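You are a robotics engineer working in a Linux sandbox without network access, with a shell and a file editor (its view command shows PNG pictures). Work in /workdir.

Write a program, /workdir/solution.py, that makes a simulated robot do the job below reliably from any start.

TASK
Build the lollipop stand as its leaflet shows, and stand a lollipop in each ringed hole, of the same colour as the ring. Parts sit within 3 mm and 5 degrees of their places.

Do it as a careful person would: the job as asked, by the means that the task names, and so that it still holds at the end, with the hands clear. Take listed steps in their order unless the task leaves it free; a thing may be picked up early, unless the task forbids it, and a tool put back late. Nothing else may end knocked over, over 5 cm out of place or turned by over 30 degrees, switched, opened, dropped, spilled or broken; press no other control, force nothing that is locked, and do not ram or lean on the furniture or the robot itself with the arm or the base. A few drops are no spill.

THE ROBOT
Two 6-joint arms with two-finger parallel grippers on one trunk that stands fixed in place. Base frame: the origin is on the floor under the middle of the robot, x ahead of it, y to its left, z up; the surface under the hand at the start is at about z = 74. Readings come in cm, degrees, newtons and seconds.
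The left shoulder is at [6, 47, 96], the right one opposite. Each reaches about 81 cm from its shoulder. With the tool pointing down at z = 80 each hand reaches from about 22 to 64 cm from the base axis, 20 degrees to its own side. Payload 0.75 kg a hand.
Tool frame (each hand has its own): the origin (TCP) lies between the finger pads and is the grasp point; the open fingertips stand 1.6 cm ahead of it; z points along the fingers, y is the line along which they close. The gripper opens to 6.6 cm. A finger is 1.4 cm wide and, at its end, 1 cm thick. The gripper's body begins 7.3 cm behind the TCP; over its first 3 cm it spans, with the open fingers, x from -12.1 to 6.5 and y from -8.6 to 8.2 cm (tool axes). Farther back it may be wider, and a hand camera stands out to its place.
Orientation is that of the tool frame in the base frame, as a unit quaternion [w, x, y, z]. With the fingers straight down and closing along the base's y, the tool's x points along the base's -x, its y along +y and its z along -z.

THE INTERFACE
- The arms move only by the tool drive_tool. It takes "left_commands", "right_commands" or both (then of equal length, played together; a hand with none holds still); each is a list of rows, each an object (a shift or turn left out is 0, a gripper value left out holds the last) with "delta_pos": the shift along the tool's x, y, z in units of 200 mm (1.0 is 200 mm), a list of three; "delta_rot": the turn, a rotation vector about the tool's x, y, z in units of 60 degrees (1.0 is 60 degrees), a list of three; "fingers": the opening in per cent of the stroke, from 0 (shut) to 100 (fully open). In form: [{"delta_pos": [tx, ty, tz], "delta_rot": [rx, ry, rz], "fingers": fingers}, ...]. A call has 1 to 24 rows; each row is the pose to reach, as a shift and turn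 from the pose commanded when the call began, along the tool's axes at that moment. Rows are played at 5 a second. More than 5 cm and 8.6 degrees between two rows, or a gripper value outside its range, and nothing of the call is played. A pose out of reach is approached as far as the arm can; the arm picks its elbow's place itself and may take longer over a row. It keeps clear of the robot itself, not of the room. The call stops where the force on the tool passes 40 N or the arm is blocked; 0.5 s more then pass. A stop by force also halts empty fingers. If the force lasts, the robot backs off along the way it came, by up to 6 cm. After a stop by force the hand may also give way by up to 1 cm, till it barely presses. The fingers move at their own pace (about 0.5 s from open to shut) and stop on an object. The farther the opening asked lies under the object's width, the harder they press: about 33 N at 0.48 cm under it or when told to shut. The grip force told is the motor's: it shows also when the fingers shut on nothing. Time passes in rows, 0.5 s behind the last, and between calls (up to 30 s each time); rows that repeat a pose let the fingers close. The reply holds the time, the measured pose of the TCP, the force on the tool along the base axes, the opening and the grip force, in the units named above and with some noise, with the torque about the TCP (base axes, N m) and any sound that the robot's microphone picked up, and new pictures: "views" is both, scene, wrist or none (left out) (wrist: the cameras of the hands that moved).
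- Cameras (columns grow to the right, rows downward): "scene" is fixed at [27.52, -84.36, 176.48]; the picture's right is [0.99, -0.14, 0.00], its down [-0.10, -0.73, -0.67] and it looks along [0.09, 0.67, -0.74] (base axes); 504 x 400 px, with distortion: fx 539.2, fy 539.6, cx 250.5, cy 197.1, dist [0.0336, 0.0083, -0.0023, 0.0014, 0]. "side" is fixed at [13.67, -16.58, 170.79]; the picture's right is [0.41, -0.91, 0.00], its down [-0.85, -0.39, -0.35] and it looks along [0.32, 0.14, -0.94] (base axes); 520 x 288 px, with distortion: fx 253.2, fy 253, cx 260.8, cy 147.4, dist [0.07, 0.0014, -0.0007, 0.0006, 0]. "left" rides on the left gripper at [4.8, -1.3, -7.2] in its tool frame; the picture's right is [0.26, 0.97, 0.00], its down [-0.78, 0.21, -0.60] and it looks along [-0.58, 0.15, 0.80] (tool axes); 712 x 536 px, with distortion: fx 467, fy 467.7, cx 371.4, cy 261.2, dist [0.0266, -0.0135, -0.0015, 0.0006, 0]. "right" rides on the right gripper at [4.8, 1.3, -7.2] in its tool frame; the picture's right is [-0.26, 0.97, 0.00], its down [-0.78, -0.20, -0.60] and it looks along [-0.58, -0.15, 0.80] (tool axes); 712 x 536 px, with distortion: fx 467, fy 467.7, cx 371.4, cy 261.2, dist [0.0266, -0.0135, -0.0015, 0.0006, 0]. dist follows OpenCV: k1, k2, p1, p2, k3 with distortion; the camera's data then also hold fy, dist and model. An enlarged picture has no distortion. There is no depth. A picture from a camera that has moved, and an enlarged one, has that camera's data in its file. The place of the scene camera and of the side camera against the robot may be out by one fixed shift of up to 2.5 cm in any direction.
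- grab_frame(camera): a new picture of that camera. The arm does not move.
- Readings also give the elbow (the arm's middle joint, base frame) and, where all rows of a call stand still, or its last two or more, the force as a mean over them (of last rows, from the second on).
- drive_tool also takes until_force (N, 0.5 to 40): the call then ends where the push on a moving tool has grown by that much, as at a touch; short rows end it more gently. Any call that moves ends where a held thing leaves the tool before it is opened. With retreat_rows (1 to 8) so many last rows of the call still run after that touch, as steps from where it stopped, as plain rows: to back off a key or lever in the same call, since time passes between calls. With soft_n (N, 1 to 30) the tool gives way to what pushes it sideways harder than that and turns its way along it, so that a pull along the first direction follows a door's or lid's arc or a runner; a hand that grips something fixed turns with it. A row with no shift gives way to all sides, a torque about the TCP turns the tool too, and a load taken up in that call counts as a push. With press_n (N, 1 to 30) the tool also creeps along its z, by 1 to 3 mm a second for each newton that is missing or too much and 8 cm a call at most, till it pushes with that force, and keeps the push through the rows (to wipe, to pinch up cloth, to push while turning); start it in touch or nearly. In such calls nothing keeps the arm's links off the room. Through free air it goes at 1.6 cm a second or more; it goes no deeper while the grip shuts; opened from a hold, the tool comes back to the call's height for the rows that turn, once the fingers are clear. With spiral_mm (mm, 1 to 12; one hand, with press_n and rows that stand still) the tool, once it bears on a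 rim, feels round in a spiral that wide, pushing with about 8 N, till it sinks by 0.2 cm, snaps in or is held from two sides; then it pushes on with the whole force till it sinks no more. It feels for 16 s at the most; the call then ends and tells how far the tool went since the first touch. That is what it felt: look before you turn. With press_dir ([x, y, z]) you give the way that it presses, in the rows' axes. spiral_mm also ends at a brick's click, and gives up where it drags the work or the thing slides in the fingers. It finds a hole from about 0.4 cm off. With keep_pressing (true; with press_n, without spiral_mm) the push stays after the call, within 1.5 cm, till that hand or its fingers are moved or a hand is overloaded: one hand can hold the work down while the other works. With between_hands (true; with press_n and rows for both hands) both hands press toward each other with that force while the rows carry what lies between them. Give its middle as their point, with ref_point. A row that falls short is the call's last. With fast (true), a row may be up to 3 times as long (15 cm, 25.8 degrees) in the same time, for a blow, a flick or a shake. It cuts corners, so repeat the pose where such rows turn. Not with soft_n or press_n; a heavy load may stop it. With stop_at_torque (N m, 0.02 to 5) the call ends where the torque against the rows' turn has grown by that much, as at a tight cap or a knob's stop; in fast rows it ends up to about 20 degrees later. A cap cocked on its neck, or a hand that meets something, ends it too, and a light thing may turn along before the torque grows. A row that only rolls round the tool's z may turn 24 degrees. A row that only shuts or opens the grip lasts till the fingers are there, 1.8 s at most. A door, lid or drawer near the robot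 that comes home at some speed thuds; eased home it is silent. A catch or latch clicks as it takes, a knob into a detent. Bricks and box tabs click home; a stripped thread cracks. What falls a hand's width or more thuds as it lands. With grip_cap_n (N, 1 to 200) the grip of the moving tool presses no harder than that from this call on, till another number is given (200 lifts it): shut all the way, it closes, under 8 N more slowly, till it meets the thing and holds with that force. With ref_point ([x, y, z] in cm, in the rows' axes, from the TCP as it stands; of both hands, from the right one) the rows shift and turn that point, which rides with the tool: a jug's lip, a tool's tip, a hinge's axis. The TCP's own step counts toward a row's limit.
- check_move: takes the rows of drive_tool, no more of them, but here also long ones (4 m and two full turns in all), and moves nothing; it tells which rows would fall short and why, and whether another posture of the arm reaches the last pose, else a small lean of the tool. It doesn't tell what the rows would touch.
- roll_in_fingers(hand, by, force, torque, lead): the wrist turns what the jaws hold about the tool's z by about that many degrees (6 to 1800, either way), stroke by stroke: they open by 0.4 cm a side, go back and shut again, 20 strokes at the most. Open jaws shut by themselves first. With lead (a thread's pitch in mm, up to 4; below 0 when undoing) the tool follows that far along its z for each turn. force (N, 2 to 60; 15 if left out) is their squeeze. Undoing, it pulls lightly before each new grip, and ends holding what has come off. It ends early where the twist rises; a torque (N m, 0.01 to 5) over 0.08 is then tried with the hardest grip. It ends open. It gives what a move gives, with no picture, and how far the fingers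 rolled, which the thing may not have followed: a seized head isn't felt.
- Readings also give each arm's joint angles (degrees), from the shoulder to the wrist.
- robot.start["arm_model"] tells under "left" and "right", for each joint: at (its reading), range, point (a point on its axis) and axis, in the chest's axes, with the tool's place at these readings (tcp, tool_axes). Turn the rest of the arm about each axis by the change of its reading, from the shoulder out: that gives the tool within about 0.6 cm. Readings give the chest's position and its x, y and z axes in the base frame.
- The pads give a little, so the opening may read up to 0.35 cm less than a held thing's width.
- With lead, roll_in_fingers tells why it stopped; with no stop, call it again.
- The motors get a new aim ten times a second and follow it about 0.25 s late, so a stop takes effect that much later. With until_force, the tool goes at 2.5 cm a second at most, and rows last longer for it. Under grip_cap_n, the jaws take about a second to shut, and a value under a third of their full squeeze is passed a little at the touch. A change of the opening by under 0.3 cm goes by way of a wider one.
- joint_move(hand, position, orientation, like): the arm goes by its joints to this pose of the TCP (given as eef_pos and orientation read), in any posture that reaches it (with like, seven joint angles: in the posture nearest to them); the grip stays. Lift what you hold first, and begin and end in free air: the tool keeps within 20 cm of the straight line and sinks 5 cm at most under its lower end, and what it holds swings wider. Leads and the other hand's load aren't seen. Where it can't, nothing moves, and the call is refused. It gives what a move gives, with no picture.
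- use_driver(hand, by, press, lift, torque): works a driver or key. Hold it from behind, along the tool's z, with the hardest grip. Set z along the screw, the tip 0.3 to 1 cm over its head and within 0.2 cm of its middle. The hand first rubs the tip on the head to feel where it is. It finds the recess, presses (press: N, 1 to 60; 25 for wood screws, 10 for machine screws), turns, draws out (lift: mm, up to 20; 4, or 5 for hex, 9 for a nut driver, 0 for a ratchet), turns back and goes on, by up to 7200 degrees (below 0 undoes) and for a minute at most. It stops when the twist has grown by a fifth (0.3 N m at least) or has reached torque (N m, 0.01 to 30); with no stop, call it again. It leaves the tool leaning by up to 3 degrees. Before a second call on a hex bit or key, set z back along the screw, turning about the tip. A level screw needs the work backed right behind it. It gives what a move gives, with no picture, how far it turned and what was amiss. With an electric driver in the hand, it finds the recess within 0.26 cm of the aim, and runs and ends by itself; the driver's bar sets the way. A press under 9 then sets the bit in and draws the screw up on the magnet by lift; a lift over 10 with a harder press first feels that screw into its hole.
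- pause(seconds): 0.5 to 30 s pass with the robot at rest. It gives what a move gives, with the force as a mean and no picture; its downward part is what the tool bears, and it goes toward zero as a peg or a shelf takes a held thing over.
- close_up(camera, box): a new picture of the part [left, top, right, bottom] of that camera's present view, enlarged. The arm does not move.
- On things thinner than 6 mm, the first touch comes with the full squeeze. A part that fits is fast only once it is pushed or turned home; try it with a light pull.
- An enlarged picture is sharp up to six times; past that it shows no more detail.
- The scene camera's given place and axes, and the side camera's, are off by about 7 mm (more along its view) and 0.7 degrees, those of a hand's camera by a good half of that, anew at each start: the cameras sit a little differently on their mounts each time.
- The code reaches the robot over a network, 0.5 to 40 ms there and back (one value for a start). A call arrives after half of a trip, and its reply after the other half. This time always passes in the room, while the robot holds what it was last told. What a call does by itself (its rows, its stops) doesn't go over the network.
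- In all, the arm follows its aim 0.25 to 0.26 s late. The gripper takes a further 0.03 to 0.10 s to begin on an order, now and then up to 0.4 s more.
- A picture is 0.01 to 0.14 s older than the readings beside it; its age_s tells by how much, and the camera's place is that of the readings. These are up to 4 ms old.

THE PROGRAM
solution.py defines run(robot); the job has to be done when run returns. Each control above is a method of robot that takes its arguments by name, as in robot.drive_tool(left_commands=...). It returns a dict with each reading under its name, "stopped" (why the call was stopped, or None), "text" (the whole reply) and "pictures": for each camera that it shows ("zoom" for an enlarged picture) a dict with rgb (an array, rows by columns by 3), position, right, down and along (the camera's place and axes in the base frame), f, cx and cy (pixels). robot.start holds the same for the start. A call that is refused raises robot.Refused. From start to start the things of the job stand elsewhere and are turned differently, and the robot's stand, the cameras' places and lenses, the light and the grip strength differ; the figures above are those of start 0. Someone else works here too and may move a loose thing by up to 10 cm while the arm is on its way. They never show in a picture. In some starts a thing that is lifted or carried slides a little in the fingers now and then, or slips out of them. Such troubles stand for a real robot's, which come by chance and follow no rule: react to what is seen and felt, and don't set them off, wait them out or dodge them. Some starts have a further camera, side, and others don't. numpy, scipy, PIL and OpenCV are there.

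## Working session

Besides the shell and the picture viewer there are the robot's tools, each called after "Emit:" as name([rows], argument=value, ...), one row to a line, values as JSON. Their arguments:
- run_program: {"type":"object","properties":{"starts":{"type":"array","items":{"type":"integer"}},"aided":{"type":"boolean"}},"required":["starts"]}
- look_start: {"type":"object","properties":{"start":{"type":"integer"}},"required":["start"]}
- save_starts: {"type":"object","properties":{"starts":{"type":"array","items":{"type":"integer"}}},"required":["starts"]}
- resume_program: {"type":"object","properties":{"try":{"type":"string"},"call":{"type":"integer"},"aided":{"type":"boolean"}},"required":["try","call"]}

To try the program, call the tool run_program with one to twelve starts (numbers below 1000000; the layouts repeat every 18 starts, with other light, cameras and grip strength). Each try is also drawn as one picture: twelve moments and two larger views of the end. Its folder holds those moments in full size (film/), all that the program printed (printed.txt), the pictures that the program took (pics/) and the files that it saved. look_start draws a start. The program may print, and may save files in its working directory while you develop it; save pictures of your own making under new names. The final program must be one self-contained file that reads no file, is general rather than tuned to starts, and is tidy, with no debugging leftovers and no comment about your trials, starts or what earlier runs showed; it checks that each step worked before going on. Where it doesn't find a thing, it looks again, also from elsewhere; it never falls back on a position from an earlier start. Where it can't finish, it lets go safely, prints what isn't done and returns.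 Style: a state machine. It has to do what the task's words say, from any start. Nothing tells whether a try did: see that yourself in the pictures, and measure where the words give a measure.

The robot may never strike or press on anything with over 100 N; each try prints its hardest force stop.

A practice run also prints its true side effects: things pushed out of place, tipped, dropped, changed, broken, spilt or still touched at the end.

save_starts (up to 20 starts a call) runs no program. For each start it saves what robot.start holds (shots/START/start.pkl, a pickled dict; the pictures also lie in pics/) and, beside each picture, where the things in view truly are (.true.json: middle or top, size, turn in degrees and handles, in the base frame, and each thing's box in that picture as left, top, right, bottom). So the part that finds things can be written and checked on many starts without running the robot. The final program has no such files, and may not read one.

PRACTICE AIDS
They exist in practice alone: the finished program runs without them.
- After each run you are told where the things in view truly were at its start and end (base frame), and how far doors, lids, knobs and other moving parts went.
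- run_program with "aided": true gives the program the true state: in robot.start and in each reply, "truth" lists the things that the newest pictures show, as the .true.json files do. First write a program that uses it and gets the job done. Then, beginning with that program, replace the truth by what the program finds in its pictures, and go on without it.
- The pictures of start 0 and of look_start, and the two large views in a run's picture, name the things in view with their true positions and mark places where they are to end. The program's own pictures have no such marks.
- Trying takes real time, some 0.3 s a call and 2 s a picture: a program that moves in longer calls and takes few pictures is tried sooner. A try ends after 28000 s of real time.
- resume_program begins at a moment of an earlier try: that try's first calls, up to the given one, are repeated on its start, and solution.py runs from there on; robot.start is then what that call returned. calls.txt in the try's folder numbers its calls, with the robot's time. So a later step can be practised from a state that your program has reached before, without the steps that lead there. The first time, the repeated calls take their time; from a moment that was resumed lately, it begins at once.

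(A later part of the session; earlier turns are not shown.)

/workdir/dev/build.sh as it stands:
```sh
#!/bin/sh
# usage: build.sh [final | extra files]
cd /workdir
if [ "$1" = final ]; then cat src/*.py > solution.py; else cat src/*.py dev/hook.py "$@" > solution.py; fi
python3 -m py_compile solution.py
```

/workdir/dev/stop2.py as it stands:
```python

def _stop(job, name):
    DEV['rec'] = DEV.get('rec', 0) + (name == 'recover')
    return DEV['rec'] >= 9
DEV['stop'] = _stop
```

```bash
cd /workdir; cat src/h_plan.py
```

```text
# ---------------------------------------------------------------- planning

WORLD = np.eye(4)
ROBOT_BODY = block(WORLD, (-30, 18), (-60, 60), (0, 83.5))
DETOUR, NUDGE = 5.0, 4.0  # the costs of laying a part down on the way, and of rolling it aside


def table_top(height):
    return block(WORLD, (10, 120), (-100, 100), (0, TABLE + height))


@dataclass(eq=False)
class Seat:
    """A place on a board, the points where the part goes in, the parts that may go there, and the one that is there."""
    name: str
    board: Board
    place: np.ndarray
    mouths: list
    takers: list
    part: Part = None

    def entries(self):
        return apply(self.board.pose, self.mouths)

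    def offsets(self, at, home):
        """How far a part is from its home, at each point where it goes in."""
        return apply(at @ inv(home), self.entries()) - self.entries()


@dataclass
class Take:
    """The ways in which an arm can take a part by a hold: the part's poses in the tool, and their costs."""
    arm: Arm
    part: Part
    hold: Hold
    helds: np.ndarray
    costs: np.ndarray

    def only(self, rows):
        return Take(self.arm, self.part, self.hold, self.helds[rows], self.costs[rows])


@dataclass(order=True)
class Move:
    """An arm takes a part, held at a pose in its tool, to a goal: into a seat or, without one, onto the table.

    Instead it may nudge the part, by sweeping the open fingers along their closing line, or straighten it.
    """
    cost: float
    arm: Arm = field(default=None, compare=False)
    part: Part = field(default=None, compare=False)
    hold: Hold = field(default=None, compare=False)
    held: np.ndarray = field(default=None, compare=False)
    goal: np.ndarray = field(default=None, compare=False)
    seat: Seat = field(default=None, compare=False)
    action: str = field(default='grasp', compare=False)
    sweep: float = field(default=0.0, compare=False)


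NO_MOVE = Move(np.inf)


def is_above_table(tools, gap):
    spheres = hand_spheres(gap)
    return np.min(apply(tools, spheres[:, :3])[..., 2] - spheres[:, 3], -1) > TABLE - 0.3


class Bench:
    """What is known of the things on the table, and the choice of the next move."""

    def __init__(self, arms):
        self.arms = arms
        self.base, self.shelf, self.sign = base, shelf, sign = Base('base'), Shelf('shelf'), Sign('sign')
        self.posts = [Post('post'), Post('post')]
        lollipops = {colour: Lollipop(colour) for colour in (*shelf.rings, *base.rings, 'brown')}
        self.lollipops = list(lollipops.values())
        self.parts = [base, shelf, sign, *self.posts, *self.lollipops]
        pins = [(*xy, 2 * Post.half + Post.pin) for xy in base.holes]
        slot = [(shelf.slot[0], y, 0) for y in (-Sign.half_tab, Sign.half_tab)]
        self.steps = [
            [Seat('post', base, shift(*xy, Post.half), [(*xy, 0)], self.posts) for xy in base.holes],
            [Seat('shelf', base, shift(base.holes[0][0], 0, 2 * Post.half + shelf.size[2]), pins, [shelf])],
            [Seat('sign', shelf, shift(*shelf.slot, Sign.tab - Sign.depth), slot, [sign])],
            *([Seat(lollipops[colour].name, board, shift(*xy, Lollipop.length - Lollipop.depth), [(*xy, 0)],
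                    [lollipops[colour]]) for colour, xy in board.rings.items()] for board in (shelf, base))]
        self.seats = [seat for step in self.steps for seat in step]
        self.table, self.clutter, self.marked = None, [], None
        self.within_reach, self.failures = set(), []

    def is_loose(self, part):
        return part is not self.base and all(seat.part is not part for seat in self.seats)

    def is_at_hand(self, part):
        return part.pose is not None and self.is_loose(part)

    def filled(self):
        return sum(seat.part is not None for seat in self.seats)

    def missing(self):
        return [part for part in self.parts if part.pose is None]

    def home(self, seat):
        """Where a seat's part is to be, also while the shelf is not yet up."""
        if self.is_loose(seat.board):
            return self.home(self.steps[1][0]) @ seat.place
        return seat.board.pose @ seat.place

    def move_stand(self, board, seen):
        """Shifts the base and all that is built on it over the table, so that a board comes to where it was seen."""
        turn = rz(heading(seen[:3, 0]) - heading(board.pose[:3, 0]))
        change = pose(turn, (seen[:3, 3] - turn @ board.pose[:3, 3]) * [1, 1, 0])
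        for part in self.parts:
            if not self.is_loose(part):
                part.pose = change @ part.pose
        return change

    def find_parts(self, views):
        """Maps the table and finds all that is loose on it, but for a part that is known to be half in its seat."""
        self.table, self.clutter, self.within_reach = TableMap(self.base.pose, views), [], set()
        for part in self.parts:
            if self.is_loose(part) and not self.is_at_a_seat(part):
                part.pose = None

        def is_free(point):
            return clearance(point[None], 0, [*self.things(), self.table.leaflet]) > 0.3
        for part in self.missing():
            if part is self.shelf:
                fits = filter(None, (find_board(part, view, TABLE + part.size[2]) for view in views))
                part.pose = max(fits, key=Fit.matched, default=NOT_FOUND).pose
            elif part is self.sign:
                part.pose = find_sign(part, self.table).pose
            else:
                part.pose = (find_post if part in self.posts else find_lollipop)(part, self.table, is_free).pose
        self.clutter, self.marked = self.table.clutter(self.things())
        for lollipop in filter(self.is_at_hand, self.lollipops):
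            lollipop.sink(self.things(lollipop))

    def bare_outline(self, part, at):
        """A part's outline at a pose, without what the other things hide of it."""
        solids = self.things(part)

        def outline(eye):
            edges = part.outline(eye)
            points = apply(at, np.vstack([edge.points for edge in edges]))
            hidden = ~is_in_sight(apply(at, [eye]), points, solids)[0]
            return list(map(Edge.without, edges, np.split(hidden, np.cumsum([len(edge.points) for edge in edges]))))
        return outline

    def sight(self, seat, part, at, views):
        """Fits a part that is thought to be in a seat, at about this pose."""
        mouth, outline = inv(at) @ pose(p=seat.entries().mean(0)), self.bare_outline(part, at)
        leans = pose(rx([0, 3.5, -3.5, 0, 0]) @ ry([0, 0, 0, 3.5, -3.5]))
        fits = (fit_outline(outline, views, at, doubt(2.5, (0.1, 0.1, 0.5), mouth), (22, 14, 9, 6, 4), start=start)
                for start in at @ mouth @ leans @ inv(mouth))
        return max(fits, key=Fit.matched)

    def is_home(self, seat, part, fit, most_rise=0.4):
        """Whether a fit shows the part upright and all the way down in its seat."""
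        home = self.home(seat) @ part.turns
        home = home[np.argmin(norm(rotvec((inv(home) @ fit.pose)[:, :3, :3])))]
        offsets, tilt = seat.offsets(fit.pose, home), angle_between(fit.pose[:3, 2], home[:3, 2])
        dev_print('     home?', seat.name, offsets.ravel(), tilt)
        return part.is_seen(fit) and tilt < 8 and norm(offsets[:, :2]).max() < 0.8 and offsets[:, 2].max() < most_rise

    def check_seats(self, views):
        """Checks the filled seats that are in view and bear nothing else; those not in order count as empty again."""
        filled = [seat for seat in self.seats if seat.part]
        bearing = self.posts * (not self.is_loose(self.shelf)) + [seat.board for seat in filled]
        for seat in filled:
            part = seat.part
            if part not in bearing:
                part.pose = self.home(seat)
                fit = self.sight(seat, part, part.pose, views)
                if fit.seen() >= part.telling and not self.is_home(seat, part, fit):
                    part.pose, seat.part = fit.pose if part.is_seen(fit) else None, None

    def lean(self, views):
        """By how many degrees the sign leans backward in its slot."""
        seat = self.steps[2][0]
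        fit = self.sight(seat, self.sign, self.home(seat), views)
        return 90 - angle_between(fit.pose[:3, 2], self.shelf.pose[:3, 0])

    def is_at_a_seat(self, part):
        return part.pose is not None and any(norm(part.pose[:3, 3] - self.home(seat)[:3, 3]) < 2
                                             for seat in self.seats if part in seat.takers)

    def solids(self, *without, filled=()):
        return [ROBOT_BODY, table_top(-0.4), *self.things(*without, filled=filled)]

    def things(self, *without, filled=()):
        """All that is on the table, but for some parts, and as if some more seats were filled."""
        coming = [seat for seat in filled if seat.part is None]
        gone = [*without, *(part for seat in coming for part in seat.takers if self.is_loose(part))]
        solids = [s for part in self.parts if part.pose is not None and part not in gone for s in part.solids()]
        return self.clutter + solids + [s for seat in coming for s in seat.takers[0].solids(self.home(seat))]

    def takes(self, part, at, hold, solids, for_seat=False):
        """How each arm can take a part at a pose by a hold."""
        helds = part.grips(at, hold)
        lean = angle_between(helds[:, 2, :3] @ at[:3, :3].T, -UP)
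        costs = hold.cost + (part.grip_cost(helds) if for_seat else (lean / 40) ** 2)
        near = [solid for solid in solids if solid.distance(at[None, :3, 3])[0] < 12]
        tools, tips, body = at @ inv(helds), hand_spheres(hold.opening)[:12], part.spheres()
        settled = apply(tools @ part.settled(helds, hold), body[:, :3])
        least = min(clearance(apply(at, body[:, :3]), body[:, 3], near), 0) - 0.3
        usable = (np.isfinite(costs) & (clearance(apply(tools, tips[:, :3]), tips[:, 3], near) > 0.1)
                  & (clearance(settled, body[:, 3], near) > least))
        for arm in self.arms:
            take = Take(arm, part, hold, helds[usable], costs[usable])
            take.costs += self.mishaps(take) + arm.access(tools[usable], solids + part.solids(at), hold.opening)
            if np.isfinite(take.costs).any():
                yield take.only(np.isfinite(take.costs))

    def mishaps(self, take):
        """An extra cost for the grips that are like one that has failed."""
        return sum(1.5 * (norm(to_twist(inv(failed.held) @ take.helds) / [8, 8, 8, 1, 1, 1]) < 1.5)
                   for failed in self.failures if failed.part is take.part and failed.arm is take.arm and len(take.helds))

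    def taking_cost(self, part, at, holds, solids):
        return min((take.costs.min() for hold in holds for take in self.takes(part, at, hold, solids)), default=np.inf)

    def setting(self, take, seat, solids):
        """The best of these ways to hold a part, for bringing it into its seat."""
        order = np.argsort(take.costs)
        kinds = np.round(np.column_stack([12 * take.helds[order, :3, 2], take.helds[order, :3, 3]]))
        if isinstance(take.part, Rod):
            take = take.only(order[np.unique(kinds, axis=0, return_index=True)[1]])
        goals = self.home(seat) @ take.part.turns
        costs = take.costs[:, None] + np.zeros(len(goals))
        cost, (i, j) = take.arm.cheapest(shift(z=take.part.drop) @ goals @ inv(take.helds)[:, None], costs,
                                         solids + take.part.solids(goals[0]), take.hold.release)
        return Move(cost, take.arm, take.part, take.hold, take.helds[i], goals[j], seat)

    def laying(self, take, spots, spot_costs):
        """The best of these ways to hold a part, for laying it down on one of the spots."""
        part, helds = take.part, take.part.settled(take.helds, take.hold)
        tools = shift(z=TABLE) @ part.resting @ part.turns @ inv(helds)[:, None]
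        tilts = np.abs(tools[..., 2, 1]) + (tools[..., 2, 2] > -0.3)
        pairs = np.arange(len(tools)), np.argmin(tilts, 1)
        rows = np.flatnonzero((tilts[pairs] < 0.1) & is_above_table(tools[pairs], take.hold.release))
        rows = rows[np.argsort(take.costs[rows])[:60]]
        if not len(rows) or not len(spots):
            return NO_MOVE
        goals = spots[:, None] @ part.turns[pairs[1][rows]]
        cost, (i, j) = take.arm.cheapest(goals @ inv(helds[rows]), spot_costs[:, None] + take.costs[rows],
                                         self.solids(part), take.hold.release)
        return Move(cost + DETOUR, take.arm, part, take.hold, take.helds[rows[j]], goals[i, j])

    def letting_go(self, move):
        """The move that brings a held part, turned as it is, just above a bare place on the table."""
        arm, part = move.arm, move.part
        centres, radii = arm.spheres(arm.read)
        points = self.table.points[6:-6:4, 6:-6:4].reshape(-1, 3)
        points = points[clearance(points[:, None], 0, self.things(part) + [self.marked]) > 5]
        tools = pose(arm.tool[:3, :3], points + (arm.tool[2, 3] - np.min(centres[:, 2] - radii)) * UP)
        cost, (i,) = arm.cheapest(tools, norm(points - arm.tool[:3, 3]) / 40, self.solids(part), move.hold.release)
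        return Move(cost, arm, part, move.hold, move.held, tools[i] @ move.held)

    def spots(self, part):
        """Poses in which a part could lie on bare table, and what the lack of room around each costs."""
        points = self.table.points[6:-6:5, 6:-6:5].reshape(-1, 1, 3)
        spots = (pose(rz(np.arange(0, 360, 20)), points) @ part.resting).reshape(-1, 4, 4)
        spheres = part.spheres()
        centres = apply(spots, spheres[:, :3])
        room = clearance(centres, spheres[:, 3], self.things(part) + [self.marked])
        good = (room > 1.5) & self.table.covers(centres, 2).all(1)
        away = norm(spots[good, :2, 3] - self.base.pose[:2, 3]) / 40
        return spots[good], np.clip(4 - room[good], 0, 4) ** 2 / 8 + away ** 2

    def onward(self, part, seat, spots, solids):
        """For each spot, the cost of taking a part from there into its seat."""
        rest, hold = shift(z=TABLE) @ part.resting, part.holds[0]
        helds = part.grips(rest, hold)
        costs = np.where(is_above_table(rest @ inv(helds), hold.opening), part.grip_cost(helds), np.inf)
        best = np.full(len(spots), np.inf)
        for arm in self.arms:
            take = Take(arm, part, hold, helds, costs)
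            for move in sorted(self.setting(take.only([i]), seat, solids) for i in np.argsort(costs)[:12])[:3]:
                if move < NO_MOVE:
                    best = np.minimum(best, move.cost + arm.access(spots @ inv(move.held), solids, hold.opening))
        return best

    def direct(self, part, seat):
        """The best move of a part straight into its seat."""
        solids = self.solids(part)
        return min((self.setting(take, seat, solids) for hold in part.holds if hold.for_seat
                    for take in self.takes(part, part.pose, hold, solids, True)), default=NO_MOVE)

    def staged(self, part, seat, filled=()):
        """The best move that lays a part where it can be taken well for its seat, once some more seats are filled."""
        best = NO_MOVE
        if part.resting is not None:
            spots, costs = self.spots(part)
            costs += self.onward(part, seat, spots, self.solids(part, filled=filled))
            spots, costs = spots[np.isfinite(costs)], costs[np.isfinite(costs)]
            for hold in part.holds:
                if len(spots) and DETOUR + costs.min() + hold.cost + 1 < best.cost:
                    takes = self.takes(part, part.pose, hold, self.solids(part))
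                    best = min([best, *(self.laying(take, spots, costs) for take in takes)])
        return best

    def nudge(self, lollipop):
        """The best sweep of the open fingertips across a lollipop's head that rolls it to where it can be taken."""
        hold, head, solids, body = lollipop.straddle, lollipop.pose[:3, 3], self.solids(lollipop), lollipop.spheres()
        lean, flip, height = grid(np.arange(-42, 43, 6), (1, -1), (0.3, 0.9))
        least = min(clearance(apply(lollipop.pose, body[:, :3]), body[:, 3], solids), 0.3) - 0.2
        moves = []
        for azimuth, sweep in itertools.product(range(0, 360, 15), (1.5, 2.3, 3.5)):
            way = rz(azimuth)[:, 0]
            goal = lollipop.rolled((sweep - 0.5) * way)
            if clearance(apply(goal, body[:, :3]), body[:, 3], solids) > least:
                R = tool_axes(azimuth - 90 * flip, lean, 180)
                lift = height + np.abs(R[:, 2]) @ (0.7, 0, 0.5)
                tools = pose(R, head + lift[:, None] * UP - 1.1 * R[:, :, 2])
                for arm in self.arms:
                    costs = (arm.access(tools, solids + lollipop.solids(), hold.opening) + height + sweep / 4
                             + arm.access(pose(p=sweep * way) @ tools, solids, hold.opening) + (lean / 40) ** 2)
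                    tool = tools[np.argmin(costs)]
                    moves.append(Move(costs.min() / 2, arm, lollipop, hold, inv(tool) @ lollipop.pose, goal,
                                      action='nudge', sweep=sweep * (way @ tool[:3, 1])))
        for move in moves:
            move.cost += 3 * max(2 - clearance(move.goal[None, :3, 3], lollipop.radius, self.things(lollipop)), 0)
        moves = [move for move in sorted(moves)[:12] if move < NO_MOVE]
        for move in moves:
            move.cost += NUDGE + min(self.taking_cost(lollipop, move.goal, lollipop.holds[:4], solids), 15)
        return min(moves, default=NO_MOVE)

    def straightening(self, lean):
        """The best sweep of one finger that pushes the top of the leaning sign a little past upright."""
        sign, hold, home = self.sign, self.sign.straddle, self.home(self.steps[2][0])
        sign.pose, sweep = home @ sign.pivot @ pose(ry(lean)) @ inv(sign.pivot), -2.0 * np.sign(lean)
        start = home @ shift(x=np.sign(sweep) * ((hold.opening - hold.width) / 2 + 0.18) - sweep)
        moves = []
        for take in self.takes(sign, start, hold, self.solids(sign), True):
            held = take.helds[np.argmin(take.costs)]
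            moves.append(Move(take.costs.min(), take.arm, sign, hold, held @ inv(start) @ sign.pose, home,
                              action='straighten', sweep=sweep * held[1, 0]))
        return min(moves, default=NO_MOVE)

    def best(self, part, seat):
        move = self.direct(part, seat)
        return move if move.cost < DETOUR else min(move, self.staged(part, seat))

    def clearing(self, stand):
        """A move that lays out a lollipop which would be hard to take once the stand is up, if there is one."""
        stuck = []
        for seat in self.seats:
            part = seat.takers[0]
            if part in self.lollipops and self.is_at_hand(part) and part not in self.within_reach:
                solids = self.solids(part, filled=stand)
                if not self.is_behind(part) and self.taking_cost(part, part.pose, part.holds[:1], solids) < 1.5:
                    self.within_reach.add(part)
                    continue
                move = self.staged(part, seat, stand)
                if move < NO_MOVE:
                    return move
                stuck.append(part)
        return min(map(self.nudge, stuck), default=NO_MOVE)

    def next_move(self):
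        """The next move in the leaflet's order."""
        empty = [seat for seat in self.seats if seat.part is None]
        stand = [seat for seat in empty if seat.takers[0] not in self.lollipops]
        step = next(step for step in self.steps if empty[0] in step)

        def moves():
            if stand:
                yield self.clearing(stand)
            for seat in filter(empty.__contains__, step):
                yield min((self.best(part, seat) for part in seat.takers if self.is_at_hand(part)), default=NO_MOVE)
            yield from (self.nudge(part) for seat in step for part in seat.takers
                        if part in self.lollipops and self.is_at_hand(part))
        return next((move for move in moves() if move < NO_MOVE), NO_MOVE)

    def is_behind(self, part):
        x, y, _ = apply(inv(self.base.pose), part.pose[:3, 3])
        return x > 0 and abs(y) < Base.size[1] / 2 + 5
```

```bash
cd /workdir; dev/build.sh dev/stop2.py
```

```text
(no output)
```

Emit:
run_program(starts=[170,171,172,173,174,175,176,177,178,179])

```text
start 170: the program ran to its end; ended at 732 s after 297 calls; force stops 0; side effects: none; picture: runs/045_start170/film.png
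truly, at the start (base frame, cm): stand post middle [36.4, -28.6, 79.5], turned -89.0 degrees; stand post middle [36.6, -35.6, 79.5], turned -89.0 degrees; stand shelf middle [33.6, -5.4, 74.9], turned -93.0 degrees; lollipop sign middle [45.7, -31.9, 80.7], turned -89.0 degrees; purple lollipop middle [55.1, -27.9, 74.9], turned -127.0 degrees; blue lollipop middle [62.8, 19.3, 74.9], turned 166.0 degrees; pink lollipop middle [58.3, 1.0, 74.9], turned -14.0 degrees; red lollipop middle [33.0, 16.2, 74.9], turned -28.0 degrees; yellow lollipop middle [32.7, 24.1, 74.9], turned 141.0 degrees; green lollipop middle [39.2, 23.8, 74.9], turned 121.0 degrees; orange lollipop middle [56.0, 26.2, 74.9], turned -5.0 degrees; brown lollipop middle [43.4, 9.7, 78.8], turned -129.0 degrees; parts holder middle [41.0, -32.0, 75.0], turned -89.0 degrees; stand base middle [46.8, -8.5, 75.3], turned -90.0 degrees; lollipop holder middle [46.8, 13.0, 75.0], turned -90.0 degrees; green toffee middle [38.5, -47.5, 75.2], turned -89.0 degrees
truly, at the end (base frame, cm): stand post middle [50.3, -17.1, 80.1], turned 32.0 degrees; stand post middle [50.3, 0.1, 80.1], turned 1.0 degrees; stand shelf middle [50.3, -8.6, 84.5], turned -90.0 degrees; lollipop sign middle [51.6, -8.5, 90.1], turned -90.0 degrees; purple lollipop middle [49.8, -3.4, 88.4], turned 91.0 degrees; blue lollipop middle [49.1, -8.6, 88.4], turned 94.0 degrees; pink lollipop middle [49.8, -13.7, 88.4], turned 86.0 degrees; red lollipop middle [42.9, -0.9, 79.2], turned 61.0 degrees; yellow lollipop middle [43.3, -6.1, 79.2], turned 61.0 degrees; green lollipop middle [43.3, -11.0, 79.2], turned 48.0 degrees; orange lollipop middle [43.2, -15.9, 79.2], turned 53.0 degrees; purple toffee middle [37.0, -53.0,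 75.2], turned 172.0 degrees; green toffee middle [38.5, -47.5, 75.2], turned -89.0 degrees; green toffee middle [37.1, -58.1, 75.2], turned 77.0 degrees; folded orange t-shirt middle [47.0, 39.5, 77.1], turned -89.0 degrees; green toffee middle [44.5, -53.7, 75.2], turned -96.0 degrees
[297 732s] The stand is built and filled.
filled 11
[297 732s] real 751 s, cpu 60 s

start 171: the program ran to its end; ended at 884 s after 362 calls; force stops 0; side effects: none; picture: runs/045_start171/film.png
truly, at the start (base frame, cm): stand post middle [30.1, -19.9, 79.5], turned -99.0 degrees; stand post middle [28.9, -26.9, 79.5], turned -99.0 degrees; stand shelf middle [30.4, -3.3, 74.9], turned -92.0 degrees; lollipop sign middle [38.6, -24.9, 80.7], turned -99.0 degrees; purple lollipop middle [55.2, 16.6, 74.9], turned 169.0 degrees; blue lollipop middle [30.9, 15.8, 74.9], turned 88.0 degrees; pink lollipop middle [53.6, 6.6, 74.9], turned -20.0 degrees; red lollipop middle [53.2, -3.2, 74.9], turned -130.0 degrees; yellow lollipop middle [59.4, 33.1, 74.9], turned 67.0 degrees; green lollipop middle [51.2, 10.2, 74.9], turned 154.0 degrees; orange lollipop middle [39.5, 36.4, 74.9], turned -91.0 degrees; brown lollipop middle [38.4, 19.7, 78.8], turned -129.0 degrees; stand base middle [41.8, 1.5, 75.3], turned -90.0 degrees; lollipop holder middle [41.8, 23.0, 75.0], turned -90.0 degrees; parts holder middle [33.9, -24.1, 75.0], turned -99.0 degrees; folded orange t-shirt middle [42.0, 49.5, 77.1], turned -89.0 degrees
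truly, at the end (base frame, cm): stand post middle [45.3, 10.1, 80.1], turned 11.0 degrees; stand post middle [45.3, -7.1, 80.1], turned 29.0 degrees; stand shelf middle [45.3, 1.5, 84.5], turned -90.0 degrees; lollipop sign middle [46.6, 1.5, 90.1], turned -90.0 degrees; purple lollipop middle [44.2, 6.4, 88.4], turned 88.0 degrees; blue lollipop middle [44.2, 1.6, 88.4], turned 86.0 degrees; pink lollipop middle [44.5, -3.9, 88.4], turned 88.0 degrees; red lollipop middle [38.0, 9.2, 79.2], turned 58.0 degrees; yellow lollipop middle [38.2, 3.9, 79.2], turned 51.0 degrees; green lollipop middle [38.2, -0.8, 79.2], turned 50.0 degrees; orange lollipop middle [37.9, -6.0, 79.2], turned -91.0 degrees; folded orange t-shirt middle [42.0, 49.5, 77.1], turned -89.0 degrees; folded orange t-shirt middle [42.3, 50.0, 75.0], turned -91.0 degrees; low sweet bin middle [40.8, -51.0, 76.5], turned -90.0 degrees; green toffee middle [32.3, -64.0, 75.2], turned 99.0 degrees; purple toffee middle [49.7, -54.8, 75.2], turned -177.0 degrees
[362 884s] The stand is built and filled.
filled 11
[362 884s] real 907 s, cpu 66 s

start 172: the program ran to its end; ended at 763 s after 311 calls; force stops 0; side effects: none; picture: runs/045_start172/film.png
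truly, at the start (base frame, cm): stand post middle [51.8, -26.4, 79.5], turned -83.0 degrees; stand post middle [52.7, -33.4, 79.5], turned -83.0 degrees; stand shelf middle [38.6, -15.1, 74.9], turned 87.0 degrees; lollipop sign middle [61.4, -28.7, 80.7], turned -83.0 degrees; purple lollipop middle [65.0, 23.6, 74.9], turned -130.0 degrees; blue lollipop middle [36.9, 23.6, 74.9], turned -27.0 degrees; pink lollipop middle [42.5, 9.5, 74.9], turned -72.0 degrees; red lollipop middle [50.3, 29.2, 74.9], turned 158.0 degrees; yellow lollipop middle [63.0, -14.5, 74.9], turned -120.0 degrees; green lollipop middle [41.6, 4.8, 74.9], turned -13.0 degrees; orange lollipop middle [62.1, 29.9, 74.9], turned -96.0 degrees; brown lollipop middle [48.4, 14.7, 78.8], turned -129.0 degrees; green toffee middle [42.3, -69.0, 75.2], turned 99.0 degrees; purple toffee middle [41.5, -62.7, 75.2], turned 168.0 degrees; green toffee middle [43.5, -58.1, 75.2], turned -106.0 degrees; purple toffee middle [50.3, -67.7, 75.2], turned -83.0 degrees
truly, at the end (base frame, cm): stand post middle [55.3, -12.1, 80.1], turned -4.0 degrees; stand post middle [55.3, 5.1, 80.1], turned -35.0 degrees; stand shelf middle [55.3, -3.5, 84.5], turned -90.0 degrees; lollipop sign middle [56.6, -3.4, 90.1], turned -90.0 degrees; purple lollipop middle [54.8, 1.4, 88.4], turned 86.0 degrees; blue lollipop middle [54.5, -3.5, 88.4], turned 76.0 degrees; pink lollipop middle [54.3, -8.7, 88.4], turned 72.0 degrees; red lollipop middle [48.3, 3.9, 79.2], turned 61.0 degrees; yellow lollipop middle [48.3, -0.9, 79.2], turned 92.0 degrees; green lollipop middle [48.1, -5.9, 79.2], turned 92.0 degrees; orange lollipop middle [47.9, -10.9, 79.2], turned 59.0 degrees; green toffee middle [42.1, -53.1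, 75.2], turned 77.0 degrees; purple toffee middle [42.0, -48.0, 75.2], turned 172.0 degrees; green toffee middle [43.5, -58.1, 75.2], turned -106.0 degrees; green toffee middle [43.5, -42.5, 75.2], turned -89.0 degrees; folded orange t-shirt middle [52.0, 44.5, 77.1], turned -89.0 degrees
[311 763s] The stand is built and filled.
filled 11
[311 763s] real 764 s, cpu 62 s

start 173: the program ran to its end; ended at 934 s after 376 calls; force stops 0; side effects: none; picture: runs/045_start173/film.png
truly, at the start (base frame, cm): stand post middle [47.8, -25.3, 79.5], turned -92.0 degrees; stand post middle [47.6, -32.3, 79.5], turned -92.0 degrees; stand shelf middle [35.4, -14.2, 74.9], turned -92.0 degrees; lollipop sign middle [57.0, -29.0, 80.7], turned -92.0 degrees; purple lollipop middle [45.2, 28.1, 74.9], turned -78.0 degrees; blue lollipop middle [68.9, 21.0, 74.9], turned 73.0 degrees; pink lollipop middle [33.2, 9.0, 74.9], turned -178.0 degrees; red lollipop middle [58.2, -12.2, 74.9], turned -47.0 degrees; yellow lollipop middle [36.5, 21.3, 74.9], turned 72.0 degrees; green lollipop middle [31.7, 23.5, 74.9], turned -110.0 degrees; orange lollipop middle [58.0, -5.2, 74.9], turned 103.0 degrees; brown lollipop middle [43.4, 9.7, 78.8], turned -129.0 degrees; stand base middle [46.8, -8.5, 75.3], turned -90.0 degrees; lollipop holder middle [46.8, 13.0, 75.0], turned -90.0 degrees; parts holder middle [52.2, -28.9, 75.0], turned -92.0 degrees; folded orange t-shirt middle [47.0, 39.5, 77.1], turned -89.0 degrees
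truly, at the end (base frame, cm): stand post middle [50.3, 0.1, 80.1], turned -20.0 degrees; stand post middle [50.3, -17.1, 80.1], turned 179.0 degrees; stand shelf middle [50.2, -8.5, 84.5], turned -90.0 degrees; lollipop sign middle [51.9, -8.4, 90.1], turned -90.0 degrees; purple lollipop middle [49.4, -3.5, 88.4], turned -13.0 degrees; blue lollipop middle [49.1, -8.3, 88.4], turned 89.0 degrees; pink lollipop middle [49.8, -13.5, 88.4], turned 60.0 degrees; red lollipop middle [42.9, -1.0, 79.2], turned 88.0 degrees; yellow lollipop middle [43.2, -5.8, 79.2], turned 64.0 degrees; green lollipop middle [43.4, -11.0, 79.2], turned 61.0 degrees; orange lollipop middle [43.3, -16.1, 79.2], turned 51.0 degrees; purple toffee middle [37.0, -53.0, 75.2], turned 172.0 degrees; green toffee middle [38.5, -47.5, 75.2], turned -89.0 degrees; green toffee middle [37.1, -58.1, 75.2], turned 77.0 degrees; green toffee middle [44.5, -53.7, 75.2], turned -96.0 degrees; purple toffee middle [46.4, -49.0, 75.2], turned -11.0 degrees
[281 692s] Setback: the green lollipop is not where it was.
[376 934s] The stand is built and filled.
filled 11
[376 934s] real 998 s, cpu 86 s

start 174: the program ran to its end; ended at 314 s after 131 calls; force stops 0; side effects: none; picture: runs/045_start174/film.png
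truly, at the start (base frame, cm): stand post middle [41.1, -16.9, 79.5], turned -123.0 degrees; stand post middle [37.3, -22.8, 79.5], turned -123.0 degrees; stand shelf middle [31.6, 0.0, 74.9], turned -94.0 degrees; lollipop sign middle [47.0, -24.8, 80.7], turned -123.0 degrees; purple lollipop middle [31.5, 21.5, 74.9], turned -142.0 degrees; blue lollipop middle [57.0, 33.0, 74.9], turned -50.0 degrees; pink lollipop middle [34.6, 31.4, 74.9], turned -77.0 degrees; red lollipop middle [42.4, 33.1, 74.9], turned 72.0 degrees; yellow lollipop middle [69.1, 29.3, 74.9], turned 118.0 degrees; green lollipop middle [57.7, -1.5, 74.9], turned -142.0 degrees; orange lollipop middle [31.0, 15.4, 74.9], turned -138.0 degrees; brown lollipop middle [43.4, 19.7, 78.8], turned -129.0 degrees; stand base middle [46.8, 1.5, 75.3], turned -90.0 degrees; folded orange t-shirt middle [47.0, 49.5, 77.1], turned -89.0 degrees; parts holder middle [43.0, -22.3, 75.0], turned -123.0 degrees; lollipop holder middle [46.8, 23.0, 75.0], turned -90.0 degrees
truly, at the end (base frame, cm): stand post middle [50.3, 10.1, 80.1], turned -84.0 degrees; stand post middle [50.3, -7.1, 80.1], turned 39.0 degrees; stand shelf middle [43.2, -2.0, 77.5], turned -91.0 degrees; lollipop sign middle [46.9, -25.0, 80.7], turned -122.0 degrees; purple lollipop middle [31.5, 21.5, 74.9], turned -142.0 degrees; blue lollipop middle [57.0, 33.0, 74.9], turned -50.0 degrees; pink lollipop middle [34.6, 31.4, 74.9], turned -77.0 degrees; red lollipop middle [42.4, 33.1, 74.9], turned 72.0 degrees; yellow lollipop middle [32.7, 39.1, 74.9], turned -171.0 degrees; green lollipop middle [31.9, -18.4, 74.9], turned 166.0 degrees; orange lollipop middle [31.0, 15.4, 74.9], turned -138.0 degrees; folded orange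 t-shirt middle [47.0, 49.5, 77.1], turned -89.0 degrees; folded orange t-shirt middle [47.3, 49.9, 75.0], turned -91.0 degrees; stand base middle [46.8, 1.5, 75.3], turned -90.0 degrees; parts holder middle [42.8, -22.4, 75.0], turned -122.0 degrees; lollipop leaflet middle [73.2, 1.5, 87.3], turned -90.0 degrees
[110 270s] Setback: the left arm stopped (stopped in row 10 (left hand): the held thing left the tool; the commanded pose is now the measured one).
[117 284s] Setback: the base is not where it was.
[119 288s] Setback: the base is not where it was.
[121 293s] Setback: the base is not where it was.
[123 297s] Setback: the base is not where it was.
[125 301s] Setback: the base is not where it was.
[127 306s] Setback: the base is not where it was.
[129 310s] Setback: the base is not where it was.
[131 314s] Setback: the base is not where it was.
filled 2
[131 314s] real 381 s, cpu 30 s

start 175: the program ran to its end; ended at 794 s after 326 calls; force stops 0; side effects: none; picture: runs/045_start175/film.png
truly, at the start (base frame, cm): stand post middle [33.6, -30.5, 79.5], turned -70.0 degrees; stand post middle [36.0, -37.1, 79.5], turned -70.0 degrees; stand shelf middle [35.3, -4.7, 74.9], turned -94.0 degrees; lollipop sign middle [43.5, -30.7, 80.7], turned -70.0 degrees; purple lollipop middle [60.1, 7.2, 75.3], turned -59.0 degrees; blue lollipop middle [36.5, 23.0, 74.9], turned 81.0 degrees; pink lollipop middle [30.9, 13.4, 74.9], turned -12.0 degrees; red lollipop middle [46.6, 24.4, 74.9], turned -19.0 degrees; yellow lollipop middle [64.4, 17.5, 74.9], turned 104.0 degrees; green lollipop middle [63.5, 26.8, 74.9], turned 164.0 degrees; orange lollipop middle [30.6, 24.2, 74.9], turned 40.0 degrees; brown lollipop middle [43.4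, 9.7, 78.8], turned -129.0 degrees; lollipop holder middle [46.8, 13.0, 75.0], turned -90.0 degrees; stand base middle [46.8, -8.5, 75.3], turned -90.0 degrees; folded orange t-shirt middle [47.0, 39.5, 77.1], turned -89.0 degrees; folded orange t-shirt middle [47.3, 40.0, 75.0], turned -91.0 degrees
truly, at the end (base frame, cm): stand post middle [50.3, -17.1, 80.1], turned 62.0 degrees; stand post middle [50.3, 0.2, 80.1], turned -71.0 degrees; stand shelf middle [50.3, -8.4, 84.5], turned -90.0 degrees; lollipop sign middle [51.7, -8.4, 90.1], turned -90.0 degrees; purple lollipop middle [49.4, -3.3, 88.4], turned 61.0 degrees; blue lollipop middle [49.8, -8.2, 88.4], turned 52.0 degrees; pink lollipop middle [49.8, -13.2, 88.4], turned 91.0 degrees; red lollipop middle [43.2, -0.9, 79.2], turned 78.0 degrees; yellow lollipop middle [43.3, -6.0, 79.2], turned 59.0 degrees; green lollipop middle [43.3, -11.0, 79.2], turned 114.0 degrees; orange lollipop middle [43.3, -16.0, 79.2], turned 46.0 degrees; purple toffee middle [37.0, -53.0, 75.2], turned 172.0 degrees; green toffee middle [38.5, -47.5, 75.2], turned -89.0 degrees; green toffee middle [37.1, -58.1, 75.2], turned 77.0 degrees; folded orange t-shirt middle [47.0, 39.5, 77.1], turned -89.0 degrees; green toffee middle [44.5, -53.7, 75.2], turned -96.0 degrees
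[326 794s] The stand is built and filled.
filled 11
[326 794s] real 801 s, cpu 64 s

start 176: the program ran to its end; ended at 794 s after 328 calls; force stops 0; side effects: none; picture: runs/045_start176/film.png
truly, at the start (base frame, cm): stand post middle [40.3, -27.0, 79.5], turned -109.0 degrees; stand post middle [37.9, -33.6, 79.5], turned -109.0 degrees; stand shelf middle [30.3, -9.5, 74.9], turned -90.0 degrees; lollipop sign middle [47.8, -33.3, 80.7], turned -109.0 degrees; purple lollipop middle [46.8, 20.4, 74.9], turned 113.0 degrees; blue lollipop middle [37.1, -3.1, 74.9], turned -24.0 degrees; pink lollipop middle [58.6, 0.1, 74.9], turned -175.0 degrees; red lollipop middle [71.6, 18.6, 74.9], turned -158.0 degrees; yellow lollipop middle [42.9, 24.1, 74.9], turned -92.0 degrees; green lollipop middle [30.7, 9.8, 74.9], turned 178.0 degrees; orange lollipop middle [58.4, -4.6, 74.9], turned 71.0 degrees; brown lollipop middle [43.4, 9.7, 78.8], turned -129.0 degrees; lollipop holder middle [46.8, 13.0, 75.0], turned -90.0 degrees; stand base middle [46.8, -8.5, 75.3], turned -90.0 degrees; folded orange t-shirt middle [47.0, 39.5, 77.1], turned -89.0 degrees; folded orange t-shirt middle [47.3, 39.9, 75.0], turned -91.0 degrees
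truly, at the end (base frame, cm): stand post middle [50.3, 0.1, 80.1], turned -30.0 degrees; stand post middle [50.3, -17.1, 80.1], turned 130.0 degrees; stand shelf middle [50.3, -8.5, 84.5], turned -90.0 degrees; lollipop sign middle [51.5, -8.5, 90.1], turned -90.0 degrees; purple lollipop middle [49.1, -3.6, 88.4], turned 124.0 degrees; blue lollipop middle [49.2, -8.8, 88.4], turned 92.0 degrees; pink lollipop middle [49.7, -13.8, 88.4], turned 71.0 degrees; red lollipop middle [43.2, -1.0, 79.2], turned 60.0 degrees; yellow lollipop middle [42.9, -5.9, 79.2], turned 57.0 degrees; green lollipop middle [43.1, -11.2, 79.2], turned 51.0 degrees; orange lollipop middle [43.3, -15.9, 79.2], turned 58.0 degrees; purple toffee middle [37.0, -53.0, 75.2], turned 172.0 degrees; green toffee middle [38.5, -47.5, 75.2], turned -89.0 degrees; green toffee middle [37.1, -58.1, 75.2], turned 77.0 degrees; green toffee middle [44.5, -53.7, 75.2], turned -96.0 degrees; folded orange t-shirt middle [47.0, 39.5, 77.1], turned -89.0 degrees
[328 794s] The stand is built and filled.
filled 11
[328 794s] real 784 s, cpu 61 s

start 177: the program ran to its end; ended at 773 s after 319 calls; force stops 0; side effects: none; picture: runs/045_start177/film.png
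truly, at the start (base frame, cm): stand post middle [43.8, -29.1, 79.5], turned -82.0 degrees; stand post middle [44.8, -36.1, 79.5], turned -82.0 degrees; stand shelf middle [34.1, -18.8, 74.9], turned 77.0 degrees; lollipop sign middle [53.5, -31.3, 80.7], turned -82.0 degrees; purple lollipop middle [52.9, 22.9, 74.9], turned 115.0 degrees; blue lollipop middle [33.2, 0.9, 74.9], turned -27.0 degrees; pink lollipop middle [34.8, 22.6, 74.9], turned -105.0 degrees; red lollipop middle [41.3, 23.3, 74.9], turned 76.0 degrees; yellow lollipop middle [58.3, -12.0, 74.9], turned 144.0 degrees; green lollipop middle [65.3, 17.8, 74.9], turned 142.0 degrees; orange lollipop middle [30.7, 20.6, 74.9], turned -93.0 degrees; brown lollipop middle [43.4, 9.7, 78.8], turned -129.0 degrees; lollipop holder middle [46.8, 13.0, 75.0], turned -90.0 degrees; stand base middle [46.8, -8.5, 75.3], turned -90.0 degrees; folded orange t-shirt middle [47.0, 39.5, 77.1], turned -89.0 degrees; folded orange t-shirt middle [47.3, 39.9, 75.0], turned -91.0 degrees
truly, at the end (base frame, cm): stand post middle [50.3, 0.1, 80.1], turned -32.0 degrees; stand post middle [50.3, -17.1, 80.1], turned 99.0 degrees; stand shelf middle [50.3, -8.5, 84.5], turned -90.0 degrees; lollipop sign middle [52.0, -8.5, 90.1], turned -90.0 degrees; purple lollipop middle [49.8, -3.8, 88.4], turned 73.0 degrees; blue lollipop middle [49.8, -8.3, 88.4], turned 88.0 degrees; pink lollipop middle [49.6, -13.8, 88.4], turned 90.0 degrees; red lollipop middle [43.2, -0.8, 79.2], turned 81.0 degrees; yellow lollipop middle [43.2, -5.9, 79.2], turned 92.0 degrees; green lollipop middle [43.3, -10.9, 79.2], turned 56.0 degrees; orange lollipop middle [43.2, -16.0, 79.2], turned 48.0 degrees; purple toffee middle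 [37.0, -53.0, 75.2], turned 172.0 degrees; green toffee middle [38.5, -47.5, 75.2], turned -89.0 degrees; green toffee middle [37.1, -58.1, 75.2], turned 77.0 degrees; green toffee middle [44.5, -53.7, 75.2], turned -96.0 degrees; folded orange t-shirt middle [47.0, 39.5, 77.1], turned -89.0 degrees
[319 773s] The stand is built and filled.
filled 11
[319 773s] real 780 s, cpu 65 s

start 178: the program ran to its end; ended at 750 s after 302 calls; force stops 0; side effects: none; picture: runs/045_start178/film.png
truly, at the start (base frame, cm): stand post middle [42.8, -26.9, 79.5], turned -98.0 degrees; stand post middle [41.9, -33.9, 79.5], turned -98.0 degrees; stand shelf middle [32.8, -11.0, 74.9], turned -96.0 degrees; lollipop sign middle [51.5, -31.7, 80.7], turned -98.0 degrees; purple lollipop middle [59.2, -6.9, 75.0], turned -90.0 degrees; blue lollipop middle [31.3, 21.2, 74.9], turned -45.0 degrees; pink lollipop middle [45.3, 24.4, 74.9], turned -160.0 degrees; red lollipop middle [31.4, 7.2, 74.9], turned -33.0 degrees; yellow lollipop middle [52.6, 24.2, 74.9], turned -146.0 degrees; green lollipop middle [58.7, -16.2, 74.9], turned 162.0 degrees; orange lollipop middle [66.0, 22.7, 74.9], turned -142.0 degrees; stand base middle [46.8, -8.5, 75.3], turned -90.0 degrees; brown lollipop middle [43.4, 9.7, 78.8], turned -129.0 degrees; lollipop holder middle [46.8, 13.0, 75.0], turned -90.0 degrees; folded orange t-shirt middle [47.0, 39.5, 77.1], turned -89.0 degrees; parts holder middle [46.8, -31.0, 75.0], turned -98.0 degrees
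truly, at the end (base frame, cm): stand post middle [50.3, 0.1, 80.1], turned 1.0 degrees; stand post middle [50.3, -17.1, 80.1], turned 83.0 degrees; stand shelf middle [50.3, -8.5, 84.5], turned -90.0 degrees; lollipop sign middle [51.6, -8.5, 90.1], turned -90.0 degrees; purple lollipop middle [49.2, -3.3, 88.4], turned 110.0 degrees; blue lollipop middle [49.3, -8.7, 88.4], turned 93.0 degrees; pink lollipop middle [49.8, -13.4, 88.4], turned 93.0 degrees; red lollipop middle [43.2, -0.9, 79.2], turned 76.0 degrees; yellow lollipop middle [43.0, -6.2, 79.2], turned 84.0 degrees; green lollipop middle [43.2, -11.0, 79.2], turned 71.0 degrees; orange lollipop middle [43.2, -16.1, 79.2], turned 49.0 degrees; purple toffee middle [37.0, -53.0, 75.2], turned 172.0 degrees; green toffee middle [38.5, -47.5, 75.2], turned -89.0 degrees; green toffee middle [37.1, -58.1, 75.2], turned 77.0 degrees; green toffee middle [44.5, -53.7, 75.2], turned -96.0 degrees; folded orange t-shirt middle [47.0, 39.5, 77.1], turned -89.0 degrees
[302 750s] The stand is built and filled.
filled 11
[302 750s] real 760 s, cpu 64 s

start 179: the program ran to its end; ended at 807 s after 332 calls; force stops 0; side effects: none; picture: runs/045_start179/film.png
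truly, at the start (base frame, cm): stand post middle [45.3, -26.0, 79.5], turned -91.0 degrees; stand post middle [45.2, -33.0, 79.5], turned -91.0 degrees; stand shelf middle [32.3, -9.8, 74.9], turned -97.0 degrees; lollipop sign middle [54.5, -29.6, 80.7], turned -91.0 degrees; purple lollipop middle [68.1, 22.9, 74.9], turned 35.0 degrees; blue lollipop middle [43.1, 23.4, 74.9], turned -116.0 degrees; pink lollipop middle [57.0, -7.3, 74.9], turned 158.0 degrees; red lollipop middle [43.4, 24.9, 75.2], turned -160.0 degrees; yellow lollipop middle [34.1, 24.5, 74.9], turned -107.0 degrees; green lollipop middle [57.2, -13.0, 74.9], turned -39.0 degrees; orange lollipop middle [54.3, 8.4, 74.9], turned 165.0 degrees; brown lollipop middle [38.0, 8.8, 78.8], turned -129.0 degrees; lollipop holder middle [41.4, 12.0, 75.0], turned -90.0 degrees; stand base middle [46.8, -8.5, 75.3], turned -90.0 degrees; parts holder middle [49.8, -29.5, 75.0], turned -91.0 degrees; folded orange t-shirt middle [47.0, 39.5, 77.1], turned -89.0 degrees
truly, at the end (base frame, cm): stand post middle [50.3, 0.1, 80.1], turned 18.0 degrees; stand post middle [50.3, -17.1, 80.1], turned -79.0 degrees; stand shelf middle [50.3, -8.5, 84.5], turned -90.0 degrees; lollipop sign middle [51.6, -8.5, 90.1], turned -90.0 degrees; purple lollipop middle [49.3, -3.2, 88.4], turned 82.0 degrees; blue lollipop middle [49.5, -8.6, 88.4], turned 90.0 degrees; pink lollipop middle [49.8, -13.5, 88.4], turned 92.0 degrees; red lollipop middle [43.0, -1.0, 79.2], turned 127.0 degrees; yellow lollipop middle [43.3, -6.2, 79.2], turned 72.0 degrees; green lollipop middle [43.3, -10.9, 79.2], turned 68.0 degrees; orange lollipop middle [43.3, -15.9, 79.2], turned 76.0 degrees; purple toffee middle [37.0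, -53.0, 75.2], turned 172.0 degrees; green toffee middle [38.5, -47.5, 75.2], turned -89.0 degrees; purple toffee middle [46.4, -49.0, 75.2], turned -11.0 degrees; purple toffee middle [44.9, -58.9, 75.2], turned 134.0 degrees; folded orange t-shirt middle [47.0, 39.5, 77.1], turned -89.0 degrees
[332 807s] The stand is built and filled.
filled 11
[332 807s] real 798 s, cpu 60 s
```

```bash
cd /workdir; tail -32 runs/045_start174/log.txt | cut -c1-200; cd dev; python3 fv.py 045_start174 | tail -12
```

```text
     miss [-0.09  0.02  0.01] F [-2.6, 2.6, 1.5]
     gap 4.74
     fit30 shelf turn [-0.1  0.3  0.3] move [0.04 0.04 0.01] blue 36/36 pink 36/36 purple 22/22 rim 48/59
[109 267s] carry 
Setback: the left arm stopped (stopped in row 10 (left hand): the held thing left the tool; the commanded pose is now the measured one).
[110 270s] recover 
[112 273s] survey 
Setback: the base is not where it was.
[117 284s] recover 
[117 284s] survey 
Setback: the base is not where it was.
[119 288s] recover 
[119 288s] survey 
Setback: the base is not where it was.
[121 293s] recover 
[121 293s] survey 
Setback: the base is not where it was.
[123 297s] recover 
[123 297s] survey 
Setback: the base is not where it was.
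[125 301s] recover 
[125 301s] survey 
Setback: the base is not where it was.
[127 306s] recover 
[127 306s] survey 
Setback: the base is not where it was.
[129 310s] recover 
[129 310s] survey 
Setback: the base is not where it was.
[131 314s] recover 
[131 314s] finish 
real 381 s, cpu 30 s
0 37 approach green lollipop; 1 38 approach green lollipop; 2 48 approach yellow lollipop; 3 49 approach yellow lollipop; 4 59 approach post; 5 60 approach post; 6 63 grasp post; 7 65 line_up post; 8 67 line_up base; 9 68 line_up base; 10 68 line_up post; 11 74 insert base; 12 74 insert post; 13 78 check base; 14 78 check base; 15 78 check post; 16 80 approach post; 17 81 approach post; 18 85 grasp post; 19 88 line_up post; 20 90 line_up base; 21 92 line_up base; 22 92 line_up post; 23 98 insert base; 24 98 insert post; 25 102 check base; 26 102 check base; 27 102 check post; 28 105 approach shelf; 29 106 approach shelf; 30 109 grasp shelf; 
```

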